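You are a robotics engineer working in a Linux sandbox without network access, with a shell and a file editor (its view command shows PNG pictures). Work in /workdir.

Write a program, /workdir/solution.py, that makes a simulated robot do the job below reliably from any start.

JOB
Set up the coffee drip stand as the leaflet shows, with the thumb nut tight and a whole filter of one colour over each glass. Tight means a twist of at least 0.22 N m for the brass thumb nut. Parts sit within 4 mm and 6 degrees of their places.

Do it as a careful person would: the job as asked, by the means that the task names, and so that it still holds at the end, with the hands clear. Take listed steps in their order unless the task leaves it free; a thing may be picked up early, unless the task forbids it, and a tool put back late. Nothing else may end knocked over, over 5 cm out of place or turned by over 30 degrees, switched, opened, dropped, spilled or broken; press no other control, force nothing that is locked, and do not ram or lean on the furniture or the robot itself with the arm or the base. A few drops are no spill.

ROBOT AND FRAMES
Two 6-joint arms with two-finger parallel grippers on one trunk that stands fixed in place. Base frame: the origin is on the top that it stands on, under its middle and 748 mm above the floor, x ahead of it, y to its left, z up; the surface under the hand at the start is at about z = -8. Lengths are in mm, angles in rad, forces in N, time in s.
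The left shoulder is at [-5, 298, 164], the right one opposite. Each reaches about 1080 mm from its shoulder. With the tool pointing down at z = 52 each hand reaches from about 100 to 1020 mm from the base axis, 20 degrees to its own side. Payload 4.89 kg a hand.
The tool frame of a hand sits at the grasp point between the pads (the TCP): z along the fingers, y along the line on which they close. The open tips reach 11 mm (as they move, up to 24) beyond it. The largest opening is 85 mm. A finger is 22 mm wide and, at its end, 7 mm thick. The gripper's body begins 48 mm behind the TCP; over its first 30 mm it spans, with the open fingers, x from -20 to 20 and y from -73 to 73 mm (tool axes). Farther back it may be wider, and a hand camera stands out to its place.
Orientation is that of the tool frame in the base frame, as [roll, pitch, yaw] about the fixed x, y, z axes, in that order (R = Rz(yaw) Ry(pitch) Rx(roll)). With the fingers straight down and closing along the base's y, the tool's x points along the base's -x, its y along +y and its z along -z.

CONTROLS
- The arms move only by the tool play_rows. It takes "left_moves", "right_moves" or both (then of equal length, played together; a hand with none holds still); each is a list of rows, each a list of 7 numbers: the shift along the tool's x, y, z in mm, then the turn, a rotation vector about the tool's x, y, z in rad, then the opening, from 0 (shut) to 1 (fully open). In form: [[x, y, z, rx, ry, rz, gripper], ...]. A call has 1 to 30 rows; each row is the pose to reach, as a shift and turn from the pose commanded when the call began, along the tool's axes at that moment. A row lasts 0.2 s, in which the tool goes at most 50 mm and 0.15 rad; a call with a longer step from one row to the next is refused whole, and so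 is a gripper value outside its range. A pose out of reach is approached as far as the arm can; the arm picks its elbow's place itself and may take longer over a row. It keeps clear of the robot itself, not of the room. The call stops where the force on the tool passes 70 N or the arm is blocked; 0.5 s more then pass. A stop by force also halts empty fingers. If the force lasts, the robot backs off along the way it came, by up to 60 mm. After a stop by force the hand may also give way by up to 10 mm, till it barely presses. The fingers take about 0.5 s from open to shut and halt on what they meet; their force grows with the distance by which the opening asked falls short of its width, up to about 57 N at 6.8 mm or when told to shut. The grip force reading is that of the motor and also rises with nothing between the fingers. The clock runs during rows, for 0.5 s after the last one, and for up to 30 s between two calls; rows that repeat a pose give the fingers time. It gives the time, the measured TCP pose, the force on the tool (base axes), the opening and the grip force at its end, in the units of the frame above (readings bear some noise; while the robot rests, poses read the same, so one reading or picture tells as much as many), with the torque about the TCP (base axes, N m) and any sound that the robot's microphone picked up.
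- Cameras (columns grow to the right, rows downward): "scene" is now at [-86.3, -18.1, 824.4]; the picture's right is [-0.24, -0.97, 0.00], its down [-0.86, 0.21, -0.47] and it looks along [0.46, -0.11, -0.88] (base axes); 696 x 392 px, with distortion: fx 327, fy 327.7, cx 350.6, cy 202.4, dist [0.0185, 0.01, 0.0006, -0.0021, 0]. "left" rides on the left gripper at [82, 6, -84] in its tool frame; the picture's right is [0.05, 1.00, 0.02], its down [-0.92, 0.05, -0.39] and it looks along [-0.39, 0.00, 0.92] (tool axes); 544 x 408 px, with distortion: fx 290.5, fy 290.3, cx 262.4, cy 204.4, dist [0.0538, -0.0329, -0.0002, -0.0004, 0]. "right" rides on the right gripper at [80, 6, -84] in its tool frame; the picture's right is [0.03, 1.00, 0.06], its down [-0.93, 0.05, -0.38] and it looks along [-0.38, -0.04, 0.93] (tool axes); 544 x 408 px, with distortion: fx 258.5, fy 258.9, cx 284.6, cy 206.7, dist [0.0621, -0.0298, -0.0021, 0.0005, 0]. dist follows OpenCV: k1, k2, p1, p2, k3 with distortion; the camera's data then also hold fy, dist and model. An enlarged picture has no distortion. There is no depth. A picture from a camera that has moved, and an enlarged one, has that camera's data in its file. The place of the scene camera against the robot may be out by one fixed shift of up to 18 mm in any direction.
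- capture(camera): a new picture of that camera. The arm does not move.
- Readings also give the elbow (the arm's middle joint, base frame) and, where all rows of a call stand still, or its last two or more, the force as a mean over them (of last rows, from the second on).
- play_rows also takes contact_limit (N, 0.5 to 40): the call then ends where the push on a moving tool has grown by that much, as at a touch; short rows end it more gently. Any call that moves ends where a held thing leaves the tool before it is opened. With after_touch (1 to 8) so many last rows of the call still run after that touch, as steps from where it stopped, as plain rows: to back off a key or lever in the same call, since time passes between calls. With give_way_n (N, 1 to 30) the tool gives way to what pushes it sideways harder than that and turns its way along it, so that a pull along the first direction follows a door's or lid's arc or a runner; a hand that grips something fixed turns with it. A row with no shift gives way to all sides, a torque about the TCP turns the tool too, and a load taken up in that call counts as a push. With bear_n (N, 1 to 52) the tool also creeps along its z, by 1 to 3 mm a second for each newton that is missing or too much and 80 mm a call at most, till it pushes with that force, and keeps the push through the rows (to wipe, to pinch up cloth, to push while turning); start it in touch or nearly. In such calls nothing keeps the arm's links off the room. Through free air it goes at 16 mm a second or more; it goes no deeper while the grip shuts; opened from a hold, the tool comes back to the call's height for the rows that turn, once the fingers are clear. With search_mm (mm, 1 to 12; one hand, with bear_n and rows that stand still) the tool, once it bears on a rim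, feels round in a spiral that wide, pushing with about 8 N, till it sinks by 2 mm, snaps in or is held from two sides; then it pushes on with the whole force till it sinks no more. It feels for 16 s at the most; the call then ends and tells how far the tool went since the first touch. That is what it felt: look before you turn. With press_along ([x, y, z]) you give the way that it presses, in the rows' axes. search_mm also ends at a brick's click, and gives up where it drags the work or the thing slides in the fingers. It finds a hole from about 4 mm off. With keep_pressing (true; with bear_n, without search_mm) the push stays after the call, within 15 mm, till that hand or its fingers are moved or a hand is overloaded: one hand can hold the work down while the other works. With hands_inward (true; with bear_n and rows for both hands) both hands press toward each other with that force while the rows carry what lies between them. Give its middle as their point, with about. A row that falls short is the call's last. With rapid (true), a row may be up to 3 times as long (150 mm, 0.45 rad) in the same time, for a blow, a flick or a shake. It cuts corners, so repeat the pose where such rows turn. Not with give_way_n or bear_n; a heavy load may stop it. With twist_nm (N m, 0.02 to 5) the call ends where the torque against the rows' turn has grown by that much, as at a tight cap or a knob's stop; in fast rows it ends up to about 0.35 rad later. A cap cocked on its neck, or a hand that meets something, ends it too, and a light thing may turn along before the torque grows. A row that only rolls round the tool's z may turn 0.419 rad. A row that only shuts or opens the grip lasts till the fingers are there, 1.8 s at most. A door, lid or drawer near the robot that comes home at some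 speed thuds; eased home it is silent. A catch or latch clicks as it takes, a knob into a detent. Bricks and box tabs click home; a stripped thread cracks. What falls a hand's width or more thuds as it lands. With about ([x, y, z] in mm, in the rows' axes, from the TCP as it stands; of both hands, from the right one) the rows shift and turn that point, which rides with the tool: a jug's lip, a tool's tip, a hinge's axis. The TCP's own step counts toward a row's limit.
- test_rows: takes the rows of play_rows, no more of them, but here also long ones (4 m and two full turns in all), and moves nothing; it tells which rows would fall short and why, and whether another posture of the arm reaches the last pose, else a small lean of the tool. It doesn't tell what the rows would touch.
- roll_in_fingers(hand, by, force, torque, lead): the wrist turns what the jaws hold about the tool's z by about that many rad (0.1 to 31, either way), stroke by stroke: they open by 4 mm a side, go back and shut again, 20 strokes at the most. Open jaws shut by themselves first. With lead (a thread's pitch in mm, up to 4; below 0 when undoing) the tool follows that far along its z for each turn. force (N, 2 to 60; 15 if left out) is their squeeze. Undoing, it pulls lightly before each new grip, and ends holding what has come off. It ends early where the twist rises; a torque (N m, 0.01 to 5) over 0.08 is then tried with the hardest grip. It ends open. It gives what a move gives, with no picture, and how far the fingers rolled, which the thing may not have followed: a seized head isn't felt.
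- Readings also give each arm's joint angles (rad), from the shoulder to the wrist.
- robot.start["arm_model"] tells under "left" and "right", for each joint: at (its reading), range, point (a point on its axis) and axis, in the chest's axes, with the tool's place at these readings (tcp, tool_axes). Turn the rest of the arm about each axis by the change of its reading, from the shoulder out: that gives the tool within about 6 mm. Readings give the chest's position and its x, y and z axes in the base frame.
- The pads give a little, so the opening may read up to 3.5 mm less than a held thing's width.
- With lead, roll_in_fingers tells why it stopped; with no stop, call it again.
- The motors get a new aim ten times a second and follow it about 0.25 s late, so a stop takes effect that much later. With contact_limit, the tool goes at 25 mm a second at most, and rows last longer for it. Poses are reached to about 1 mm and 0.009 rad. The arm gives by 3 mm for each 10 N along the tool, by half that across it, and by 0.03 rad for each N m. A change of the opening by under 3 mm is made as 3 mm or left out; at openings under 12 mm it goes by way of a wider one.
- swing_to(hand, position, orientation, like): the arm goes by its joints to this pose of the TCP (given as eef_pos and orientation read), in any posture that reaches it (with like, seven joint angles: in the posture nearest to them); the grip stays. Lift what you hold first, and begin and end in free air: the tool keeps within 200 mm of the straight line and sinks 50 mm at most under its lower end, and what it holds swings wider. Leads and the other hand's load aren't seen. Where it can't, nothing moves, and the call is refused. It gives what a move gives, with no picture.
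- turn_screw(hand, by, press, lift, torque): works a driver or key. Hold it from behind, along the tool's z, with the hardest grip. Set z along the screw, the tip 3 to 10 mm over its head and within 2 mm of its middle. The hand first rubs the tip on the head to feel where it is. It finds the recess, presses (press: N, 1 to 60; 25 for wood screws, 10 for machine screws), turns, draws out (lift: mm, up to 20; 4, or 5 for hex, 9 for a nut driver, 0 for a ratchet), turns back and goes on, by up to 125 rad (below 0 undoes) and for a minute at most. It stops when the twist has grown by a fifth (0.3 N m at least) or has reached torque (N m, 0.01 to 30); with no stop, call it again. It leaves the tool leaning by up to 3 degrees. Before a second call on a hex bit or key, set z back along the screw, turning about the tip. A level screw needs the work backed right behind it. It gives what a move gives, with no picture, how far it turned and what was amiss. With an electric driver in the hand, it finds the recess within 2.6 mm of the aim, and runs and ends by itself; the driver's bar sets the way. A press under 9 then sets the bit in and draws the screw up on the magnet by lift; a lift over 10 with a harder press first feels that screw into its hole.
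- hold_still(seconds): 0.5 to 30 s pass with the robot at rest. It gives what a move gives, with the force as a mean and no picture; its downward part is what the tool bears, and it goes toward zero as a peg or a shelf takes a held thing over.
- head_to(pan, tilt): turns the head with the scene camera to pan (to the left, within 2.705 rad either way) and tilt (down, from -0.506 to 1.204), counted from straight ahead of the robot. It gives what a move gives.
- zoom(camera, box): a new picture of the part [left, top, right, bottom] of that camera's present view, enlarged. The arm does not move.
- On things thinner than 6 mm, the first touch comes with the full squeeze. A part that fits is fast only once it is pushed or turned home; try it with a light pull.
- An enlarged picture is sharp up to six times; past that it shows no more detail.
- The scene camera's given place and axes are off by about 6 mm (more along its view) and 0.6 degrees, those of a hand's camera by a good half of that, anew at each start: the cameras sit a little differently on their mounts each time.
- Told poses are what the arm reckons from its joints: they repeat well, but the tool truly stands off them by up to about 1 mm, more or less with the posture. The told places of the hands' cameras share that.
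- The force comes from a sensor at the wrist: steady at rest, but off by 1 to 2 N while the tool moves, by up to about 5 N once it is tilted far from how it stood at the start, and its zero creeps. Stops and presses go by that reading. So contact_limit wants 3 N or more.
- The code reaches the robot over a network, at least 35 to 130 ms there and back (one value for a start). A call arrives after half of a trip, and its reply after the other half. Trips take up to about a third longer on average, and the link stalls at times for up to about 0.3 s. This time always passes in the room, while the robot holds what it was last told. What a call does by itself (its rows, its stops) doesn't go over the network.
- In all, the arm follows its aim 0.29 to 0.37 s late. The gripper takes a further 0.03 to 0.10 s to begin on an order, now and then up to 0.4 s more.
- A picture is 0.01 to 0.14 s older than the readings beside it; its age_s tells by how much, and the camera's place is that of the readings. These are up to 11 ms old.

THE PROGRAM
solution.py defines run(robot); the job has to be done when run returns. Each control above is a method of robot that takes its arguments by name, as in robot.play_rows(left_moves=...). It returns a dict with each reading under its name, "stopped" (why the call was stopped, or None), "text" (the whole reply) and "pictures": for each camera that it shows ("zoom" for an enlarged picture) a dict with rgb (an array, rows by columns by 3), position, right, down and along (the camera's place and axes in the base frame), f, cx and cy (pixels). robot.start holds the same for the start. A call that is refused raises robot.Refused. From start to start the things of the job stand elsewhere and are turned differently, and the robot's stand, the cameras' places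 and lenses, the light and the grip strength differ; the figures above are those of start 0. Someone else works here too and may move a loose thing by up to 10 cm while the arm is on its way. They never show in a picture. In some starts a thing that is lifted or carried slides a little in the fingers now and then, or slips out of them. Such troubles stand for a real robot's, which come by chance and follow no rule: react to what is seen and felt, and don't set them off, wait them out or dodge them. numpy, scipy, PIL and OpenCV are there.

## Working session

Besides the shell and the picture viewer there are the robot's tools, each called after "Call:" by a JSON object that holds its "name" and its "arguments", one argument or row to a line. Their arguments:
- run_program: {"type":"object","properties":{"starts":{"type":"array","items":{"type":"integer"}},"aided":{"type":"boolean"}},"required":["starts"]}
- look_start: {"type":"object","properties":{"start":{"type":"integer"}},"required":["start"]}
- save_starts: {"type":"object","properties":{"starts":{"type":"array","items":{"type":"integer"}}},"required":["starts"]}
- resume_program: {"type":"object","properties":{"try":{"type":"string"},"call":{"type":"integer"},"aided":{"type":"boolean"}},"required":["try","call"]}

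Start 0 reads:
t: 0.0
left_eef_pos: [561.6, 2.5, 323.9]
left_orientation: [-3.142, 0.0, -3.141]
left_force: [0.0, 0.0, 0.0]
left_wrist_torque: [0.0, 0.0, 0.0]
left_finger_gap: 85.2
left_finger_force: 0.0
left_joint angles: [0.487, 0.353, 0.0, 1.211, 1.564, 1.571, 0.489]
left_elbow: [185.9, 345.1, 563.1]
right_eef_pos: [230.2, -917.9, 339.4]
right_orientation: [3.142, 0.0, 3.141]
right_force: [0.0, 0.0, 0.0]
right_wrist_torque: [0.0, 0.0, 0.0]
right_finger_gap: 85.2
right_finger_force: 0.1
right_joint angles: [-1.499, 0.04, 0.0, 1.55, 1.59, 1.571, -1.499]
right_elbow: [68.1, -435.8, 589.1]
chest position: [-0.2, -0.1, 164.1]
chest axes: [[1.0, 0.0001, 0.0], [-0.0001, 1.0, 0.0], [0.0, 0.0, 1.0]]
head pan, tilt: [-0.241, 1.079]
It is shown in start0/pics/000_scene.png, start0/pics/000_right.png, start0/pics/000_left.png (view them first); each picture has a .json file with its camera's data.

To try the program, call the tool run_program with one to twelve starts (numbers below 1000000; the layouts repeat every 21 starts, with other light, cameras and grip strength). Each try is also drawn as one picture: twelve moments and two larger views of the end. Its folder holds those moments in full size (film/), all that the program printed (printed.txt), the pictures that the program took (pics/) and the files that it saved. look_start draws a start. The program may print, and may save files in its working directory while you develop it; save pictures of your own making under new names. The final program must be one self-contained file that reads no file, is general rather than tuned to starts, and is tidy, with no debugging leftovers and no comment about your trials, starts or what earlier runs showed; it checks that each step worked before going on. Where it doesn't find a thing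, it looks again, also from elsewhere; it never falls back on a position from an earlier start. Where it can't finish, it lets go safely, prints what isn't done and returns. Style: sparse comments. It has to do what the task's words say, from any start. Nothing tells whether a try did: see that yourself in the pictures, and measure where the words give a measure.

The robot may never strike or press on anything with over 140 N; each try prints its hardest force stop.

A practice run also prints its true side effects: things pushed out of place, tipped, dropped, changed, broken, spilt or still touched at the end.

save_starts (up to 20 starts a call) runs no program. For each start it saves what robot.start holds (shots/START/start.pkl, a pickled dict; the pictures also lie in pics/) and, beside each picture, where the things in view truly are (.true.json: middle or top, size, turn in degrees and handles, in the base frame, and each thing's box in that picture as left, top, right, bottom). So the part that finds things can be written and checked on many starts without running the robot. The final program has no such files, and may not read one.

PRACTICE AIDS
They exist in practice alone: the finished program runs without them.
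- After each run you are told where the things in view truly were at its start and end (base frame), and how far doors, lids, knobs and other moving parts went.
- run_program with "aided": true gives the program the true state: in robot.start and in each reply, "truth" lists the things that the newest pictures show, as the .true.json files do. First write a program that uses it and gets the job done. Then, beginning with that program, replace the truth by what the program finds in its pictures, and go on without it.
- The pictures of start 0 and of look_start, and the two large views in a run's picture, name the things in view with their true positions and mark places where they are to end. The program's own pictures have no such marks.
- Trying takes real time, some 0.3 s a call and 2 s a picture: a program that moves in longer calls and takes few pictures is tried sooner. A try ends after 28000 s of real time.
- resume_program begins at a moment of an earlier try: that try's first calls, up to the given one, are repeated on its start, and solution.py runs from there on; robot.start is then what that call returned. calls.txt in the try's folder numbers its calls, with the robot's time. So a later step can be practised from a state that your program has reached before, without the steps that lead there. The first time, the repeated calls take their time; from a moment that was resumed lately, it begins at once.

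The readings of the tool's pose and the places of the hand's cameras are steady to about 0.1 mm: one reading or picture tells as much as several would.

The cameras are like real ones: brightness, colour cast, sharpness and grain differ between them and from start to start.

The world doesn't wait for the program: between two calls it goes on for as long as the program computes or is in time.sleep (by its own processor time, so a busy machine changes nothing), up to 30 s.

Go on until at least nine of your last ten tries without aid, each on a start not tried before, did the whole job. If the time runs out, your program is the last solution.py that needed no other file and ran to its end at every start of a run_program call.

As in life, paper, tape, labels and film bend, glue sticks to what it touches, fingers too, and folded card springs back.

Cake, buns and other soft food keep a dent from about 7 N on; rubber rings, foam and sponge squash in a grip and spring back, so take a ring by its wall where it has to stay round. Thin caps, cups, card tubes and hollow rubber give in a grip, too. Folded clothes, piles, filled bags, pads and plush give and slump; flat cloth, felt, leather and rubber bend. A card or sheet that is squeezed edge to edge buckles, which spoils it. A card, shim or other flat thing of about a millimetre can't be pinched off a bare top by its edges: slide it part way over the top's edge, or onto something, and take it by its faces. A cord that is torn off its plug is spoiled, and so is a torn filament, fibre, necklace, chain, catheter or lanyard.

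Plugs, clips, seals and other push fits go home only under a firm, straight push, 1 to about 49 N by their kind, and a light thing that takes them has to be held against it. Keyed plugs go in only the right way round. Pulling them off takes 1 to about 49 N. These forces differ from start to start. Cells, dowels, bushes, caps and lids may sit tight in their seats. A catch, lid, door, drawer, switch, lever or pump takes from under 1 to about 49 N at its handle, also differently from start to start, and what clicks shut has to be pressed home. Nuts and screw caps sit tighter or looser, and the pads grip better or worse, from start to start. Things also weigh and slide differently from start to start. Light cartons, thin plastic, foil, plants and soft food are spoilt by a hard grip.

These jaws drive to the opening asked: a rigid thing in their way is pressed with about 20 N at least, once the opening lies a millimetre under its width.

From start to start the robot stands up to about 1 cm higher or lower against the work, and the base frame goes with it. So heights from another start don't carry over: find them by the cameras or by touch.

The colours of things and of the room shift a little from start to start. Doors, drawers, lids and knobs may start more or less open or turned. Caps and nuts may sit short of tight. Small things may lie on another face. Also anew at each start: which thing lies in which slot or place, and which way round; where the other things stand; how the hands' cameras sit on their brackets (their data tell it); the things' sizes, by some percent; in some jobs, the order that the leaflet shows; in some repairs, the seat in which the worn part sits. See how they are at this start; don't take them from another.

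```bash
cd /workdir; ls -laR . | head -50; for f in start0/pics/*.json; do echo $f; cat $f; echo; done; nproc; free -g; python3 -c "import cv2, numpy, scipy; print(cv2.__version__, numpy.__version__, scipy.__version__)"
```

```text
.:
total 16
drwxr-xr-x  4 agent agent 4096 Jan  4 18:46 .
drwxr-xr-x 22 root  root  4096 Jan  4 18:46 ..
drwxr-xr-x  2 agent agent 4096 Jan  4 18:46 pics
drwxr-xr-x  3 agent agent 4096 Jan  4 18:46 start0

./pics:
total 8
drwxr-xr-x 2 agent agent 4096 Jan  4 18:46 .
drwxr-xr-x 4 agent agent 4096 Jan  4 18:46 ..

./start0:
total 12
drwxr-xr-x 3 agent agent 4096 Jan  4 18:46 .
drwxr-xr-x 4 agent agent 4096 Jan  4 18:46 ..
drwxr-xr-x 2 agent agent 4096 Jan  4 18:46 pics

./start0/pics:
total 968
drwxr-xr-x 2 agent agent   4096 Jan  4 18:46 .
drwxr-xr-x 3 agent agent   4096 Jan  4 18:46 ..
-rw-r--r-- 1 agent agent    275 Jan  1  1970 000_left.json
-rw-r--r-- 1 agent agent 301220 Jan  1  1970 000_left.png
-rw-r--r-- 1 agent agent    277 Jan  1  1970 000_right.json
-rw-r--r-- 1 agent agent 253966 Jan  1  1970 000_right.png
-rw-r--r-- 1 agent agent    271 Jan  1  1970 000_scene.json
-rw-r--r-- 1 agent agent 407455 Jan  1  1970 000_scene.png
start0/pics/000_left.json
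{"position": [479.7, 8.2, 407.7], "right": [-0.0437, 0.9989, -0.0188], "down": [0.9183, 0.0476, 0.3931], "along": [0.3936, -0.0001, -0.9193], "f": 290.5, "cx": 262.4, "cy": 204.4, "fy": 290.3, "dist": [0.0538, -0.0329, -0.0002, -0.0004, 0], "model": "radial", "age_s": 0.031}
start0/pics/000_right.json
{"position": [150.9, -911.1, 424.6], "right": [-0.0268, 0.9981, -0.0558], "down": [0.9251, 0.0459, 0.3769], "along": [0.3787, -0.0416, -0.9246], "f": 258.5, "cx": 284.6, "cy": 206.7, "fy": 258.9, "dist": [0.0621, -0.0298, -0.0021, 0.0005, 0], "model": "radial", "age_s": 0.028}
start0/pics/000_scene.json
{"position": [-86.3, -18.1, 824.4], "right": [-0.2376, -0.9714, 0.0], "down": [-0.856, 0.2094, -0.4726], "along": [0.4591, -0.1123, -0.8813], "f": 327.0, "cx": 350.6, "cy": 202.4, "fy": 327.7, "dist": [0.0185, 0.01, 0.0006, -0.0021, 0], "model": "radial", "age_s": 0.054}
2
               total        used        free      shared  buff/cache   available
Mem:               3           0           3           0           0           3
Swap:              0           0           0
4.12.0 2.3.5 1.16.1
```

View /workdir/start0/pics/000_scene.png

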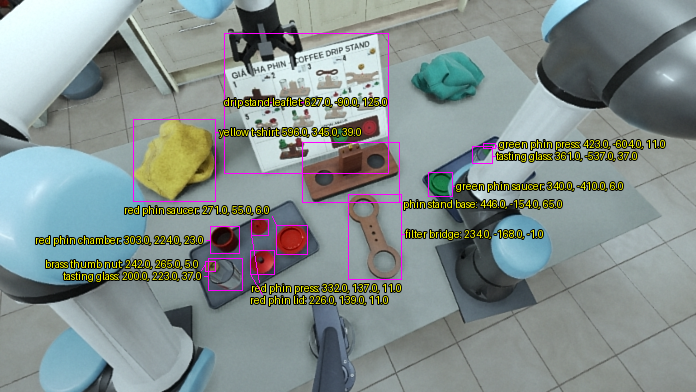

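View /workdir/start0/pics/000_left.png

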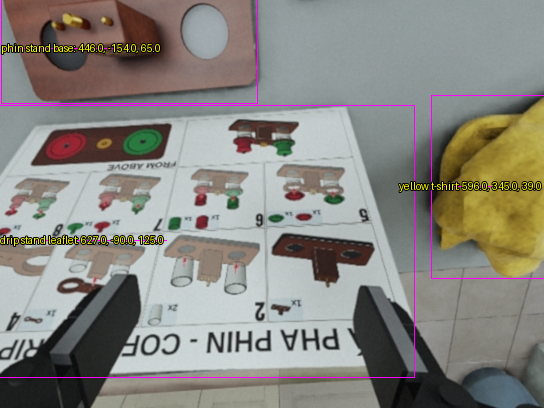

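View /workdir/start0/pics/000_right.png

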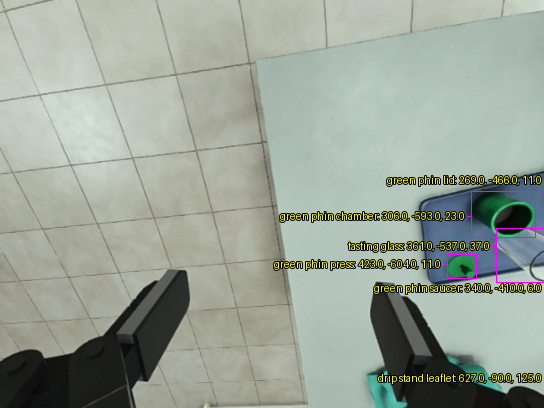

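Call:
{"name": "save_starts", "arguments": {
  "starts": [0,1,2,3,4,5,6,7,8,9,10,11,12,13,14,15,16,17,18,19]
}}

```text
shots/0: start.pkl, pics/000_scene.true.json, pics/000_right.true.json, pics/000_left.true.json
shots/1: start.pkl, pics/000_scene.true.json, pics/000_right.true.json, pics/000_left.true.json
shots/2: start.pkl, pics/000_scene.true.json, pics/000_right.true.json, pics/000_left.true.json
shots/3: start.pkl, pics/000_scene.true.json, pics/000_right.true.json, pics/000_left.true.json
shots/4: start.pkl, pics/000_scene.true.json, pics/000_right.true.json, pics/000_left.true.json
shots/5: start.pkl, pics/000_scene.true.json, pics/000_right.true.json, pics/000_left.true.json
shots/6: start.pkl, pics/000_scene.true.json, pics/000_right.true.json, pics/000_left.true.json
shots/7: start.pkl, pics/000_scene.true.json, pics/000_right.true.json, pics/000_left.true.json
shots/8: start.pkl, pics/000_scene.true.json, pics/000_right.true.json, pics/000_left.true.json
shots/9: start.pkl, pics/000_scene.true.json, pics/000_right.true.json, pics/000_left.true.json
shots/10: start.pkl, pics/000_scene.true.json, pics/000_right.true.json, pics/000_left.true.json
shots/11: start.pkl, pics/000_scene.true.json, pics/000_right.true.json, pics/000_left.true.json
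shots/12: start.pkl, pics/000_scene.true.json, pics/000_right.true.json, pics/000_left.true.json
shots/13: start.pkl, pics/000_scene.true.json, pics/000_right.true.json, pics/000_left.true.json
shots/14: start.pkl, pics/000_scene.true.json, pics/000_right.true.json, pics/000_left.true.json
shots/15: start.pkl, pics/000_scene.true.json, pics/000_right.true.json, pics/000_left.true.json
shots/16: start.pkl, pics/000_scene.true.json, pics/000_right.true.json, pics/000_left.true.json
shots/17: start.pkl, pics/000_scene.true.json, pics/000_right.true.json, pics/000_left.true.json
shots/18: start.pkl, pics/000_scene.true.json, pics/000_right.true.json, pics/000_left.true.json
shots/19: start.pkl, pics/000_scene.true.json, pics/000_right.true.json, pics/000_left.true.json
```

Call:
{"name": "look_start", "arguments": {
  "start": 1
}}

```text
t: 0.0
left_eef_pos: [557.6, 61.8, 358.0]
left_orientation: [-3.142, -0.002, -3.14]
left_force: [0.0, 0.0, 0.0]
left_wrist_torque: [0.0, 0.0, 0.0]
left_finger_gap: 85.1
left_finger_force: 0.1
left_joint angles: [0.403, 0.255, 0.0, 1.251, 1.506, 1.571, 0.405]
left_elbow: [156.1, 371.1, 575.0]
right_eef_pos: [350.0, -864.9, 291.5]
right_orientation: [-3.141, 0.0, -3.14]
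right_force: [0.0, 0.0, 0.0]
right_wrist_torque: [0.0, 0.0, 0.0]
right_finger_gap: 85.1
right_finger_force: 0.0
right_joint angles: [-1.25, 0.061, 0.0, 1.651, 1.712, 1.571, -1.25]
right_elbow: [75.0, -442.0, 588.0]
chest position: [0.1, 0.0, 164.0]
chest axes: [[1.0, 0.0005, 0.0], [-0.0005, 1.0, 0.0], [0.0, 0.0, 1.0]]
head pan, tilt: [-0.283, 1.079]
pictures: runs/002_start1/pics/000_scene.png, runs/002_start1/pics/000_right.png, runs/002_start1/pics/000_left.png
```

```bash
cd /workdir; ls shots/0 shots/0/pics; cat shots/0/pics/000_scene.true.json; python3 -c "
import pickle
d=pickle.load(open('shots/0/start.pkl','rb'))
for k,v in d.items():
    if k=='pictures':
        for c,p in v.items(): print(c,{a:(b if a!='rgb' else b.shape) for a,b in p.items()})
    else: print(k,v)
"; pip list 2>/dev/null; which gcc g++ cc
```

```text
shots/0:
pics
start.pkl

shots/0/pics:
000_left.json
000_left.png
000_left.true.json
000_right.json
000_right.png
000_right.true.json
000_scene.json
000_scene.png
000_scene.true.json
{"time_s": 0.0, "things": [{"name": "phin stand base", "centre": [446.0, -154.0, 65.0], "size": [278.0, 118.0, 146.0], "yaw": 97.0, "tilt": 0, "foot_top_z": [-8.0, 138.0], "box": [302, 142, 399, 202]}, {"name": "filter bridge", "centre": [234.0, -168.0, -1.0], "size": [257.0, 90.0, 13.0], "yaw": 5.0, "tilt": 0, "foot_top_z": [-8.0, 5.0], "box": [348, 194, 401, 279]}, {"name": "green phin saucer", "centre": [340.0, -410.0, 6.0], "size": [84.0, 84.0, 19.0], "yaw": -168.0, "tilt": 1, "foot_top_z": [-4.0, 17.0], "box": [428, 172, 452, 196]}, {"name": "green phin chamber", "centre": [306.0, -593.0, 23.0], "size": [55.0, 55.0, 54.0], "yaw": 66.0, "tilt": 0, "foot_top_z": [-4.0, 50.0]}, {"name": "green phin press", "centre": [423.0, -604.0, 11.0], "size": [48.0, 48.0, 29.0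], "yaw": 12.0, "tilt": 0, "foot_top_z": [-4.0, 25.0], "box": [483, 143, 495, 148]}, {"name": "green phin lid", "centre": [269.0, -466.0, 11.0], "size": [61.0, 61.0, 30.0], "yaw": -96.0, "tilt": 0, "foot_top_z": [-4.0, 26.0]}, {"name": "tasting glass", "centre": [361.0, -537.0, 37.0], "size": [62.0, 62.0, 81.0], "yaw": 62.0, "tilt": 0, "foot_top_z": [-4.0, 77.0], "box": [472, 146, 492, 163]}, {"name": "red phin saucer", "centre": [271.0, 55.0, 6.0], "size": [84.0, 84.0, 19.0], "yaw": -168.0, "tilt": 0, "foot_top_z": [-4.0, 16.0], "box": [276, 225, 307, 254]}, {"name": "red phin chamber", "centre": [303.0, 224.0, 23.0], "size": [55.0, 55.0, 54.0], "yaw": -124.0, "tilt": 0, "foot_top_z": [-4.0, 50.0], "box": [210, 226, 239, 253]}, {"name": "red phin press", "centre": [332.0, 137.0, 11.0], "size": [48.0, 48.0, 29.0], "yaw": 25.0, "tilt": 0, "foot_top_z": [-4.0, 25.0], "box": [251, 219, 268, 235]}, {"name": "red phin lid", "centre": [226.0, 139.0, 11.0], "size": [61.0, 61.0, 30.0], "yaw": 67.0, "tilt": 0, "foot_top_z": [-4.0, 26.0], "box": [250, 250, 274, 274]}, {"name": "tasting glass", "centre": [200.0, 223.0, 37.0], "size": [62.0, 62.0, 81.0], "yaw": -42.0, "tilt": 0, "foot_top_z": [-4.0, 77.0], "box": [208, 258, 242, 290]}, {"name": "brass thumb nut", "centre": [242.0, 265.0, 5.0], "size": [32.0, 32.0, 17.0], "yaw": -167.0, "tilt": 0, "foot_top_z": [-4.0, 13.0], "box": [205, 261, 215, 271]}, {"name": "drip stand leaflet", "centre": [627.0, -90.0, 125.0], "size": [420.0, 193.0, 265.0], "yaw": -84.0, "tilt": 0, "foot_top_z": [-8.0, 258.0], "box": [224, 33, 388, 173]}, {"name": "yellow t-shirt", "centre": [596.0, 345.0, 39.0], "corners": [[556.0, 241.0, 18.0], [712.0, 283.0, 6.0], [607.0, 459.0, 1.0], [473.0, 370.0, -3.0]], "top_z": 112.0, "own_corners": [[673.0, 304.0, -6.0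], [641.0, 362.0, -7.0], [566.0, 454.0, -7.0], [672.0, 386.0, -7.0]], "lies_open": 0.12, "neck": [596.0, 401.0, 64.0], "box": [133, 119, 215, 201]}]}stopped None
text t: 0.0
left_eef_pos: [561.6, 2.5, 323.9]
left_orientation: [-3.142, 0.0, -3.141]
left_force: [0.0, 0.0, 0.0]
left_wrist_torque: [0.0, 0.0, 0.0]
left_finger_gap: 85.2
left_finger_force: 0.0
left_joint angles: [0.487, 0.353, 0.0, 1.211, 1.564, 1.571, 0.489]
left_elbow: [185.9, 345.1, 563.1]
right_eef_pos: [230.2, -917.9, 339.4]
right_orientation: [3.142, 0.0, 3.141]
right_force: [0.0, 0.0, 0.0]
right_wrist_torque: [0.0, 0.0, 0.0]
right_finger_gap: 85.2
right_finger_force: 0.1
right_joint angles: [-1.499, 0.04, 0.0, 1.55, 1.59, 1.571, -1.499]
right_elbow: [68.1, -435.8, 589.1]
chest position: [-0.2, -0.1, 164.1]
chest axes: [[1.0, 0.0001, 0.0], [-0.0001, 1.0, 0.0], [0.0, 0.0, 1.0]]
head pan, tilt: [-0.241, 1.079]
t 0.0
left_eef_pos [561.6, 2.5, 323.9]
left_orientation [-3.142, 0.0, -3.141]
left_force [0.0, 0.0, 0.0]
left_wrist_torque [0.0, 0.0, 0.0]
left_finger_gap 85.2
left_finger_force 0.0
left_joint angles [0.487, 0.353, 0.0, 1.211, 1.564, 1.571, 0.489]
left_elbow [185.9, 345.1, 563.1]
right_eef_pos [230.2, -917.9, 339.4]
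right_orientation [3.142, 0.0, 3.141]
right_force [0.0, 0.0, 0.0]
right_wrist_torque [0.0, 0.0, 0.0]
right_finger_gap 85.2
right_finger_force 0.1
right_joint angles [-1.499, 0.04, 0.0, 1.55, 1.59, 1.571, -1.499]
right_elbow [68.1, -435.8, 589.1]
chest position [-0.2, -0.1, 164.1]
chest axes [[1.0, 0.0001, 0.0], [-0.0001, 1.0, 0.0], [0.0, 0.0, 1.0]]
head pan, tilt [-0.241, 1.079]
scene {'position': array([-86.3, -18.1, 824.4]), 'right': array([-0.2376, -0.9714,  0.    ]), 'down': array([-0.856 ,  0.2094, -0.4726]), 'along': array([ 0.4591, -0.1123, -0.8813]), 'f': 327.0, 'cx': 350.6, 'cy': 202.4, 'fy': 327.7, 'dist': array([ 0.0185,  0.01  ,  0.0006, -0.0021,  0.    ]), 'model': 'radial', 'age_s': 0.054, 'rgb': (392, 696, 3)}
right {'position': array([ 150.9, -911.1,  424.6]), 'right': array([-0.0268,  0.9981, -0.0558]), 'down': array([0.9251, 0.0459, 0.3769]), 'along': array([ 0.3787, -0.0416, -0.9246]), 'f': 258.5, 'cx': 284.6, 'cy': 206.7, 'fy': 258.9, 'dist': array([ 0.0621, -0.0298, -0.0021,  0.0005,  0.    ]), 'model': 'radial', 'age_s': 0.028, 'rgb': (408, 544, 3)}
left {'position': array([479.7,   8.2, 407.7]), 'right': array([-0.0437,  0.9989, -0.0188]), 'down': array([0.9183, 0.0476, 0.3931]), 'along': array([ 3.936e-01, -1.000e-04, -9.193e-01]), 'f': 290.5, 'cx': 262.4, 'cy': 204.4, 'fy': 290.3, 'dist': array([ 0.0538, -0.0329, -0.0002, -0.0004,  0.    ]), 'model': 'radial', 'age_s': 0.031, 'rgb': (408, 544, 3)}
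arm_model {'left': {'at': [0.48764, 0.35221, 0.0, 1.21056, 1.56312, 1.5708, 0.48782], 'range': [[-2.96706, 2.96706], [-1.65806, 1.95477], [0.0, 0.0], [0.03491, 2.86234], [-1.15192, 4.76475], [-2.96706, 2.96706], [-3.05433, 3.05433]], 'point': [[60.0, 420.0, 0.0], [-4.7, 298.1, 0.0], [-4.7, 298.1, 0.0], [186.2, 345.1, 398.9], [532.5, 161.4, 402.1], [473.0, 49.2, 402.1], [561.4, 2.4, 302.1]], 'axis': [[0.0, 0.0, -1.0], [0.4686, 0.8834, 0.0], [0.0, 0.0, 0.0], [0.4686, 0.8834, 0.0], [-0.4686, -0.8834, 0.0], [0.8834, -0.4686, 0.0003], [-0.0003, 0.0001, 1.0]], 'slides': [False, False, False, False, False, False, False], 'tcp': [561.4, 2.4, 160.1], 'tool_axes': [[-1.0, -0.0002, -0.0003], [-0.0002, 1.0, -0.0001], [0.0003, -0.0001, -1.0]]}, 'right': {'at': [-1.49906, 0.03962, 0.0, 1.55003, 1.59052, 1.57097, -1.49976], 'range': [[-2.96706, 2.96706], [-1.65806, 1.95477], [0.0, 0.0], [0.03491, 2.86234], [-1.15192, 4.76475], [-2.96706, 2.96706], [-3.05433, 3.05433]], 'point': [[60.0, -420.0, 0.0], [197.6, -410.1, 0.0], [197.6, -410.1, 0.0], [68.2, -436.3, 424.7], [96.3, -827.2, 417.3], [222.9, -818.1, 417.3], [230.1, -917.9, 317.4]], 'axis': [[0.0, 0.0, 1.0], [0.9974, 0.0716, 0.0], [0.0, 0.0, 0.0], [0.9974, 0.0716, 0.0], [-0.9974, -0.0716, 0.0], [-0.0716, 0.9974, -0.0008], [-0.0001, -0.0008, -1.0]], 'slides': [False, False, False, False, False, False, False], 'tcp': [230.1, -918.0, 175.3], 'tool_axes': [[-1.0, -0.0006, 0.0001], [-0.0006, 1.0, -0.0008], [-0.0001, -0.0008, -1.0]]}}which: no gcc in (/usr/local/sbin:/usr/local/bin:/usr/sbin:/usr/bin:/sbin:/bin)
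which: no g++ in (/usr/local/sbin:/usr/local/bin:/usr/sbin:/usr/bin:/sbin:/bin)
which: no cc in (/usr/local/sbin:/usr/local/bin:/usr/sbin:/usr/bin:/sbin:/bin)
```

View /workdir/runs/002_start1/pics/000_scene.png

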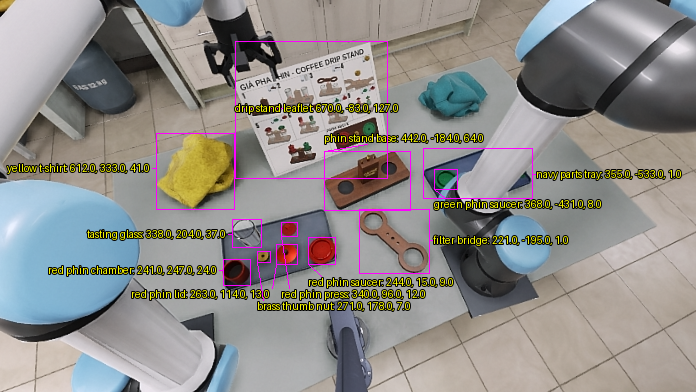

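```bash
cd /workdir; cat > tab.py <<'E'
import json,pickle,collections
D=collections.defaultdict(list)
for s in range(20):
    seen={}
    for c in ['scene','left','right']:
        for t in json.load(open(f'shots/{s}/pics/000_{c}.true.json'))['things']:
            seen[(t['name'],tuple(t['centre']))]=t
    for (n,_),t in seen.items(): D[n].append((s,t['centre'],t.get('size'),t.get('yaw'),t.get('tilt'),t.get('foot_top_z')))
    d=pickle.load(open(f'shots/{s}/start.pkl','rb'))
    print(s,d['left_eef_pos'],d['right_eef_pos'],d['head pan, tilt'],d['chest position'],[ (d['pictures'][c]['f'],d['pictures'][c]['rgb'].shape[:2]) for c in ['scene','left','right']], d['pictures']['scene']['position'])
for n,v in D.items():
    print(n)
    if n in('phin stand base','filter bridge','drip stand leaflet','brass thumb nut') :
        for x in v: print('  ',*x)
    else:
        import numpy as np
        c=np.array([x[1] for x in v]); print('  ',len(v),c.min(0),c.max(0), set(str(x[2]) for x in v), set(x[4] for x in v))
E
python3 tab.py
python3 -c "
import cv2,numpy as np
ims=[cv2.imread(f'shots/{s}/pics/000_scene.png') for s in range(2,14)]
cv2.imwrite('m.png',np.vstack([np.hstack(ims[i*3:i*3+3]) for i in range(4)]))"
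```

```text
0 [561.6, 2.5, 323.9] [230.2, -917.9, 339.4] [-0.241, 1.079] [-0.2, -0.1, 164.1] [(327.0, (392, 696)), (290.5, (408, 544)), (258.5, (408, 544))] [-86.3 -18.1 824.4]
1 [557.6, 61.8, 358.0] [350.0, -864.9, 291.5] [-0.283, 1.079] [0.1, 0.0, 164.0] [(298.1, (392, 696)), (254.3, (408, 544)), (244.7, (408, 544))] [-87.2 -21.2 824.5]
2 [154.3, 795.7, 302.8] [472.1, 49.0, 282.5] [0.141, 1.168] [0.0, -0.2, 164.1] [(327.4, (392, 696)), (245.9, (408, 544)), (290.5, (408, 544))] [-93.1   9.6 818. ]
3 [397.6, 493.5, 264.5] [386.0, 47.3, 318.3] [0.25, 1.096] [-0.0, 0.0, 164.0] [(299.8, (392, 696)), (298.8, (408, 544)), (235.2, (408, 544))] [-88.   18.4 823.2]
4 [207.7, 918.0, 349.5] [388.1, 8.8, 355.7] [0.161, 1.175] [-0.0, -0.1, 164.2] [(242.7, (392, 696)), (293.5, (408, 544)), (266.6, (408, 544))] [-93.8  10.8 817.6]
5 [208.2, 913.1, 304.4] [474.5, 22.4, 308.0] [0.073, 1.093] [0.2, -0.0, 164.2] [(252.4, (392, 696)), (269.5, (408, 544)), (250.9, (408, 544))] [-85.6   5.5 823.5]
6 [539.8, 152.4, 336.1] [415.3, -809.0, 255.6] [-0.239, 1.065] [0.0, 0.0, 164.1] [(295.8, (392, 696)), (265.2, (408, 544)), (266.4, (408, 544))] [-85.1 -18.2 825.5]
7 [207.3, 915.3, 297.8] [466.1, 90.0, 313.4] [0.382, 1.126] [-0.0, 0.0, 164.1] [(304.7, (392, 696)), (265.9, (408, 544)), (248.1, (408, 544))] [-93.5  26.7 821. ]
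8 [559.1, 47.9, 306.8] [444.1, -830.1, 315.9] [-0.785, 1.192] [0.0, -0.1, 164.0] [(228.0, (392, 696)), (245.2, (408, 544)), (246.4, (408, 544))] [-113.9  -46.2  816.4]
9 [365.1, 492.7, 301.0] [383.3, 61.1, 290.0] [0.426, 1.157] [-0.1, -0.1, 164.0] [(294.9, (392, 696)), (247.1, (408, 544)), (273.3, (408, 544))] [-97.5  28.3 818.8]
10 [207.5, 916.6, 354.0] [472.4, 46.9, 249.9] [0.246, 1.15] [-0.1, -0.1, 164.0] [(325.4, (392, 696)), (253.6, (408, 544)), (294.2, (408, 544))] [-92.8  16.9 819.2]
11 [639.5, 97.3, 291.6] [369.7, -850.7, 278.2] [-0.723, 1.009] [0.1, 0.0, 163.8] [(251.4, (392, 696)), (243.3, (408, 544)), (276.2, (408, 544))] [-98.5 -54.1 830. ]
12 [301.1, 774.3, 341.8] [475.0, -0.2, 345.3] [0.185, 1.134] [-0.1, 0.1, 164.1] [(315.4, (392, 696)), (264.3, (408, 544)), (296.5, (408, 544))] [-90.4  13.  820.4]
13 [349.8, 897.1, 269.3] [474.4, 8.7, 294.9] [0.55, 1.126] [-0.0, 0.0, 163.9] [(238.0, (392, 696)), (242.2, (408, 544)), (242.8, (408, 544))] [-99.   37.4 821. ]
14 [144.2, 790.3, 292.9] [384.9, 54.7, 296.8] [0.12, 1.176] [0.1, -0.0, 163.9] [(244.3, (392, 696)), (256.9, (408, 544)), (255.7, (408, 544))] [-93.6   8.  817.5]
15 [202.0, 802.0, 270.8] [473.1, 38.3, 270.8] [0.119, 1.168] [-0.0, -0.1, 164.0] [(237.4, (392, 696)), (269.2, (408, 544)), (289.0, (408, 544))] [-92.8   8.  818.1]
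16 [587.2, 335.2, 332.9] [551.5, -104.5, 271.9] [-0.19, 1.059] [0.2, 0.0, 164.0] [(325.9, (392, 696)), (286.5, (408, 544)), (253.9, (408, 544))] [-83.9 -14.7 825.9]
17 [313.5, 785.2, 353.1] [474.0, 26.8, 299.5] [0.264, 1.168] [-0.3, 0.1, 164.1] [(240.3, (392, 696)), (245.0, (408, 544)), (260.5, (408, 544))] [-94.7  17.6 818.1]
18 [208.3, 914.5, 333.2] [387.7, 23.1, 355.8] [0.246, 1.082] [0.2, 0.2, 164.1] [(266.4, (392, 696)), (249.4, (408, 544)), (265.6, (408, 544))] [-86.8  18.5 824.1]
19 [561.8, 307.0, 344.8] [400.4, -639.7, 416.7] [-0.417, 1.042] [-0.1, 0.2, 164.0] [(326.3, (392, 696)), (264.4, (408, 544)), (277.5, (408, 544))] [-87.7 -32.  827.3]
phin stand base
   0 [446.0, -154.0, 65.0] [278.0, 118.0, 146.0] 97.0 0 [-8.0, 138.0]
   1 [442.0, -184.0, 64.0] [268.0, 113.0, 140.0] -79.0 0 [-6.0, 134.0]
   2 [404.0, 68.0, 61.0] [263.0, 111.0, 137.0] 169.0 0 [-8.0, 130.0]
   3 [386.0, 178.0, 63.0] [271.0, 115.0, 142.0] -92.0 0 [-8.0, 134.0]
   4 [405.0, 174.0, 64.0] [260.0, 110.0, 136.0] -103.0 0 [-4.0, 132.0]
   5 [383.0, 133.0, 64.0] [264.0, 112.0, 138.0] -90.0 0 [-5.0, 133.0]
   6 [433.0, -146.0, 59.0] [249.0, 105.0, 130.0] 167.0 0 [-6.0, 124.0]
   7 [383.0, 234.0, 61.0] [256.0, 108.0, 134.0] 8.0 0 [-6.0, 128.0]
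   8 [382.0, -222.0, 55.0] [245.0, 104.0, 128.0] -103.0 0 [-9.0, 119.0]
   9 [448.0, 177.0, 60.0] [240.0, 102.0, 126.0] 101.0 0 [-3.0, 123.0]
   10 [421.0, 170.0, 64.0] [280.0, 119.0, 147.0] -103.0 0 [-9.0, 138.0]
   11 [393.0, -207.0, 57.0] [254.0, 107.0, 133.0] 129.0 0 [-9.0, 124.0]
   12 [404.0, 136.0, 55.0] [245.0, 104.0, 128.0] 152.0 0 [-9.0, 119.0]
   13 [392.0, 225.0, 64.0] [268.0, 113.0, 140.0] -99.0 0 [-6.0, 134.0]
   14 [360.0, 138.0, 60.0] [257.0, 109.0, 134.0] -98.0 0 [-7.0, 128.0]
   15 [390.0, 140.0, 72.0] [278.0, 118.0, 145.0] 145.0 0 [-1.0, 145.0]
   16 [459.0, -136.0, 59.0] [240.0, 102.0, 126.0] 12.0 0 [-4.0, 122.0]
   17 [402.0, 171.0, 62.0] [240.0, 102.0, 126.0] -137.0 0 [-1.0, 125.0]
   18 [369.0, 243.0, 60.0] [262.0, 111.0, 137.0] -85.0 0 [-9.0, 128.0]
   19 [471.0, -189.0, 62.0] [258.0, 109.0, 135.0] -13.0 0 [-6.0, 130.0]
filter bridge
   0 [234.0, -168.0, -1.0] [257.0, 90.0, 13.0] 5.0 0 [-8.0, 5.0]
   1 [221.0, -195.0, 1.0] [247.0, 86.0, 12.0] 28.0 0 [-6.0, 7.0]
   2 [194.0, 117.0, -2.0] [242.0, 85.0, 12.0] -93.0 0 [-8.0, 5.0]
   3 [260.0, 182.0, -2.0] [250.0, 88.0, 13.0] -99.0 0 [-8.0, 5.0]
   4 [249.0, 198.0, 2.0] [240.0, 84.0, 12.0] -103.0 0 [-4.0, 8.0]
   5 [237.0, 128.0, 1.0] [244.0, 85.0, 12.0] -98.0 0 [-5.0, 7.0]
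   6 [185.0, -295.0, 0.0] [230.0, 80.0, 11.0] -80.0 0 [-6.0, 6.0]
   7 [192.0, 179.0, 0.0] [236.0, 83.0, 12.0] -85.0 0 [-6.0, 6.0]
   8 [249.0, -195.0, -3.0] [226.0, 79.0, 11.0] -90.0 0 [-9.0, 2.0]
   9 [228.0, 209.0, 3.0] [222.0, 78.0, 11.0] 54.0 0 [-3.0, 8.0]
   10 [242.0, 178.0, -2.0] [259.0, 90.0, 13.0] -104.0 0 [-9.0, 4.0]
   11 [228.0, -230.0, -3.0] [234.0, 82.0, 12.0] -83.0 0 [-9.0, 3.0]
   12 [214.0, 124.0, -3.0] [226.0, 79.0, 11.0] -101.0 0 [-9.0, 3.0]
   13 [224.0, 261.0, 0.0] [247.0, 86.0, 12.0] -95.0 0 [-6.0, 6.0]
   14 [223.0, 127.0, -1.0] [237.0, 83.0, 12.0] -93.0 0 [-7.0, 5.0]
   15 [207.0, 152.0, 6.0] [257.0, 90.0, 13.0] -104.0 0 [-1.0, 12.0]
   16 [272.0, -72.0, 2.0] [222.0, 78.0, 11.0] -90.0 0 [-4.0, 7.0]
   17 [202.0, 173.0, 5.0] [222.0, 78.0, 11.0] -87.0 0 [-1.0, 10.0]
   18 [143.0, 222.0, -3.0] [241.0, 84.0, 12.0] 32.0 0 [-9.0, 4.0]
   19 [283.0, -226.0, 0.0] [239.0, 84.0, 12.0] -81.0 0 [-6.0, 6.0]
green phin saucer
   19 [ 180. -431.    3.] [368. 403.  15.] {'[75.0, 75.0, 17.0]', '[74.0, 74.0, 17.0]', '[80.0, 80.0, 19.0]', '[78.0, 78.0, 18.0]', '[84.0, 84.0, 19.0]', '[81.0, 81.0, 19.0]', '[72.0, 72.0, 17.0]', '[77.0, 77.0, 18.0]', '[73.0, 73.0, 17.0]', '[83.0, 83.0, 19.0]', '[79.0, 79.0, 18.0]'} {0, 1, 2, 4, 12, 15}
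green phin chamber
   19 [  -2. -593.   15.] [393. 612.  30.] {'[53.0, 53.0, 52.0]', '[52.0, 52.0, 51.0]', '[49.0, 49.0, 48.0]', '[50.0, 50.0, 49.0]', '[47.0, 47.0, 46.0]', '[52.0, 52.0, 50.0]', '[51.0, 51.0, 50.0]', '[53.0, 53.0, 51.0]', '[55.0, 55.0, 53.0]', '[48.0, 48.0, 47.0]', '[55.0, 55.0, 54.0]'} {0, 10}
green phin press
   20 [ 239. -680.    8.] [430. 533.  18.] {'[45.0, 45.0, 27.0]', '[42.0, 42.0, 26.0]', '[41.0, 41.0, 25.0]', '[48.0, 48.0, 29.0]', '[42.0, 42.0, 25.0]', '[46.0, 46.0, 28.0]', '[43.0, 43.0, 26.0]', '[44.0, 44.0, 27.0]', '[47.0, 47.0, 29.0]'} {0, 5}
green phin lid
   17 [ -42. -509.    4.] [333. 486.  14.] {'[59.0, 59.0, 29.0]', '[54.0, 54.0, 26.0]', '[58.0, 58.0, 28.0]', '[56.0, 56.0, 28.0]', '[53.0, 53.0, 26.0]', '[57.0, 57.0, 28.0]', '[61.0, 61.0, 30.0]', '[55.0, 55.0, 27.0]'} {0}
tasting glass
   40 [ 127. -701.   29.] [447. 673.  44.] {'[55.0, 55.0, 71.0]', '[58.0, 58.0, 75.0]', '[59.0, 59.0, 76.0]', '[62.0, 62.0, 80.0]', '[58.0, 58.0, 76.0]', '[57.0, 57.0, 73.0]', '[62.0, 62.0, 81.0]', '[57.0, 57.0, 74.0]', '[60.0, 60.0, 78.0]', '[60.0, 60.0, 77.0]', '[54.0, 54.0, 69.0]', '[55.0, 55.0, 72.0]'} {0, 81, 13}
red phin saucer
   19 [ 233. -466.    4.] [372. 440.  13.] {'[75.0, 75.0, 17.0]', '[74.0, 74.0, 17.0]', '[76.0, 76.0, 18.0]', '[80.0, 80.0, 19.0]', '[78.0, 78.0, 18.0]', '[84.0, 84.0, 19.0]', '[81.0, 81.0, 19.0]', '[72.0, 72.0, 17.0]', '[77.0, 77.0, 18.0]', '[73.0, 73.0, 17.0]', '[83.0, 83.0, 19.0]', '[79.0, 79.0, 18.0]'} {0, 1, 2, 3, 4, 11, 13}
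red phin chamber
   20 [ 188. -536.   18.] [422. 643.  30.] {'[53.0, 53.0, 52.0]', '[55.0, 55.0, 53.0]', '[52.0, 52.0, 51.0]', '[49.0, 49.0, 48.0]', '[50.0, 50.0, 49.0]', '[47.0, 47.0, 46.0]', '[52.0, 52.0, 50.0]', '[51.0, 51.0, 50.0]', '[55.0, 55.0, 54.0]', '[48.0, 48.0, 47.0]', '[53.0, 53.0, 51.0]'} {0, 2}
red phin press
   20 [ 250. -614.    7.] [462. 566.  18.] {'[45.0, 45.0, 27.0]', '[42.0, 42.0, 26.0]', '[41.0, 41.0, 25.0]', '[48.0, 48.0, 29.0]', '[42.0, 42.0, 25.0]', '[46.0, 46.0, 28.0]', '[43.0, 43.0, 26.0]', '[44.0, 44.0, 27.0]', '[47.0, 47.0, 29.0]'} {0, 123}
red phin lid
   18 [ 194. -511.    8.] [360. 561.  19.] {'[59.0, 59.0, 29.0]', '[54.0, 54.0, 26.0]', '[58.0, 58.0, 28.0]', '[56.0, 56.0, 28.0]', '[53.0, 53.0, 26.0]', '[57.0, 57.0, 28.0]', '[56.0, 56.0, 27.0]', '[61.0, 61.0, 30.0]', '[55.0, 55.0, 27.0]'} {0, 1, 2, 3}
brass thumb nut
   0 [242.0, 265.0, 5.0] [32.0, 32.0, 17.0] -167.0 0 [-4.0, 13.0]
   1 [271.0, 178.0, 7.0] [31.0, 31.0, 16.0] 121.0 0 [-1.0, 15.0]
   3 [385.0, 673.0, 4.0] [31.0, 31.0, 17.0] -166.0 0 [-4.0, 13.0]
   4 [417.0, 630.0, 8.0] [30.0, 30.0, 16.0] 37.0 0 [0.0, 16.0]
   5 [333.0, 603.0, 7.0] [30.0, 30.0, 16.0] 90.0 0 [-2.0, 15.0]
   6 [248.0, 229.0, 6.0] [29.0, 29.0, 15.0] 73.0 0 [-2.0, 14.0]
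   7 [299.0, 459.0, 6.0] [30.0, 30.0, 16.0] -125.0 0 [-2.0, 14.0]
   8 [352.0, 237.0, 2.0] [28.0, 28.0, 15.0] 141.0 0 [-5.0, 10.0]
   9 [268.0, 676.0, 8.0] [28.0, 28.0, 15.0] -41.0 0 [1.0, 16.0]
   10 [331.0, 635.0, 4.0] [32.0, 32.0, 17.0] 136.0 0 [-5.0, 13.0]
   11 [229.0, 257.0, 3.0] [29.0, 29.0, 16.0] 17.0 0 [-5.0, 11.0]
   12 [223.0, 611.0, 3.0] [28.0, 28.0, 15.0] -172.0 0 [-5.0, 10.0]
   13 [233.0, 670.0, 7.0] [31.0, 31.0, 16.0] -177.0 2 [-2.0, 16.0]
   14 [286.0, 581.0, 5.0] [30.0, 30.0, 16.0] -121.0 0 [-3.0, 13.0]
   15 [285.0, 449.0, 12.0] [32.0, 32.0, 17.0] 11.0 0 [3.0, 20.0]
   16 [215.0, 376.0, 8.0] [28.0, 28.0, 15.0] -95.0 0 [0.0, 15.0]
   17 [253.0, 656.0, 10.0] [28.0, 28.0, 15.0] 168.0 0 [3.0, 18.0]
   18 [368.0, 705.0, 5.0] [30.0, 30.0, 16.0] 120.0 10 [-7.0, 17.0]
   19 [343.0, 233.0, 7.0] [30.0, 30.0, 16.0] 98.0 8 [-3.0, 17.0]
drip stand leaflet
   0 [627.0, -90.0, 125.0] [420.0, 193.0, 265.0] -84.0 0 [-8.0, 258.0]
   1 [670.0, -83.0, 127.0] [420.0, 193.0, 265.0] -80.0 0 [-6.0, 260.0]
   2 [671.0, 74.0, 125.0] [420.0, 193.0, 265.0] -100.0 0 [-8.0, 258.0]
   3 [634.0, 117.0, 125.0] [420.0, 193.0, 265.0] -78.0 0 [-8.0, 257.0]
   4 [629.0, 71.0, 128.0] [420.0, 193.0, 265.0] -85.0 0 [-4.0, 261.0]
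   5 [611.0, 90.0, 127.0] [420.0, 193.0, 265.0] -79.0 0 [-5.0, 260.0]
   6 [680.0, -128.0, 127.0] [420.0, 193.0, 265.0] -79.0 0 [-6.0, 260.0]
   7 [643.0, 191.0, 127.0] [420.0, 193.0, 265.0] -87.0 0 [-6.0, 260.0]
   8 [641.0, -239.0, 124.0] [420.0, 193.0, 265.0] -83.0 0 [-9.0, 256.0]
   9 [678.0, 227.0, 130.0] [420.0, 193.0, 265.0] -96.0 0 [-3.0, 262.0]
   10 [654.0, 189.0, 124.0] [420.0, 193.0, 265.0] -102.0 0 [-9.0, 257.0]
   11 [663.0, -230.0, 124.0] [420.0, 193.0, 265.0] -89.0 0 [-9.0, 256.0]
   12 [649.0, 166.0, 124.0] [420.0, 193.0, 265.0] -85.0 0 [-9.0, 257.0]
   13 [642.0, 184.0, 126.0] [420.0, 193.0, 265.0] -82.0 0 [-6.0, 259.0]
   14 [636.0, 100.0, 126.0] [420.0, 193.0, 265.0] -96.0 0 [-7.0, 259.0]
   15 [638.0, 64.0, 132.0] [420.0, 193.0, 265.0] -99.0 0 [-1.0, 264.0]
   16 [697.0, -90.0, 129.0] [420.0, 193.0, 265.0] -81.0 0 [-4.0, 262.0]
   17 [645.0, 146.0, 132.0] [420.0, 193.0, 265.0] -87.0 0 [-1.0, 265.0]
   18 [593.0, 229.0, 124.0] [420.0, 193.0, 265.0] -105.0 0 [-9.0, 257.0]
yellow t-shirt
   9 [555. 249.  37.] [668. 701.  42.] {'None'} {None}
navy parts tray
   15 [ 202. -560.   -3.] [ 396. -115.    5.] {'[349.0, 163.0, 11.0]', '[311.0, 170.0, 12.0]', '[349.0, 161.0, 11.0]', '[311.0, 174.0, 13.0]', '[309.0, 169.0, 12.0]', '[316.0, 158.0, 12.0]', '[334.0, 160.0, 11.0]', '[357.0, 182.0, 11.0]', '[306.0, 168.0, 12.0]', '[336.0, 170.0, 13.0]', '[352.0, 179.0, 12.0]', '[337.0, 180.0, 12.0]', '[341.0, 160.0, 12.0]', '[337.0, 173.0, 11.0]', '[333.0, 167.0, 12.0]'} {0}
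slate parts tray
   2 [321. 531.  -2.] [337. 533.   3.] {'[357.0, 182.0, 11.0]', '[349.0, 161.0, 11.0]'} {0}
teal shorts
   5 [ 594. -686.   24.] [ 640. -233.   33.] {'None'} {None}
```

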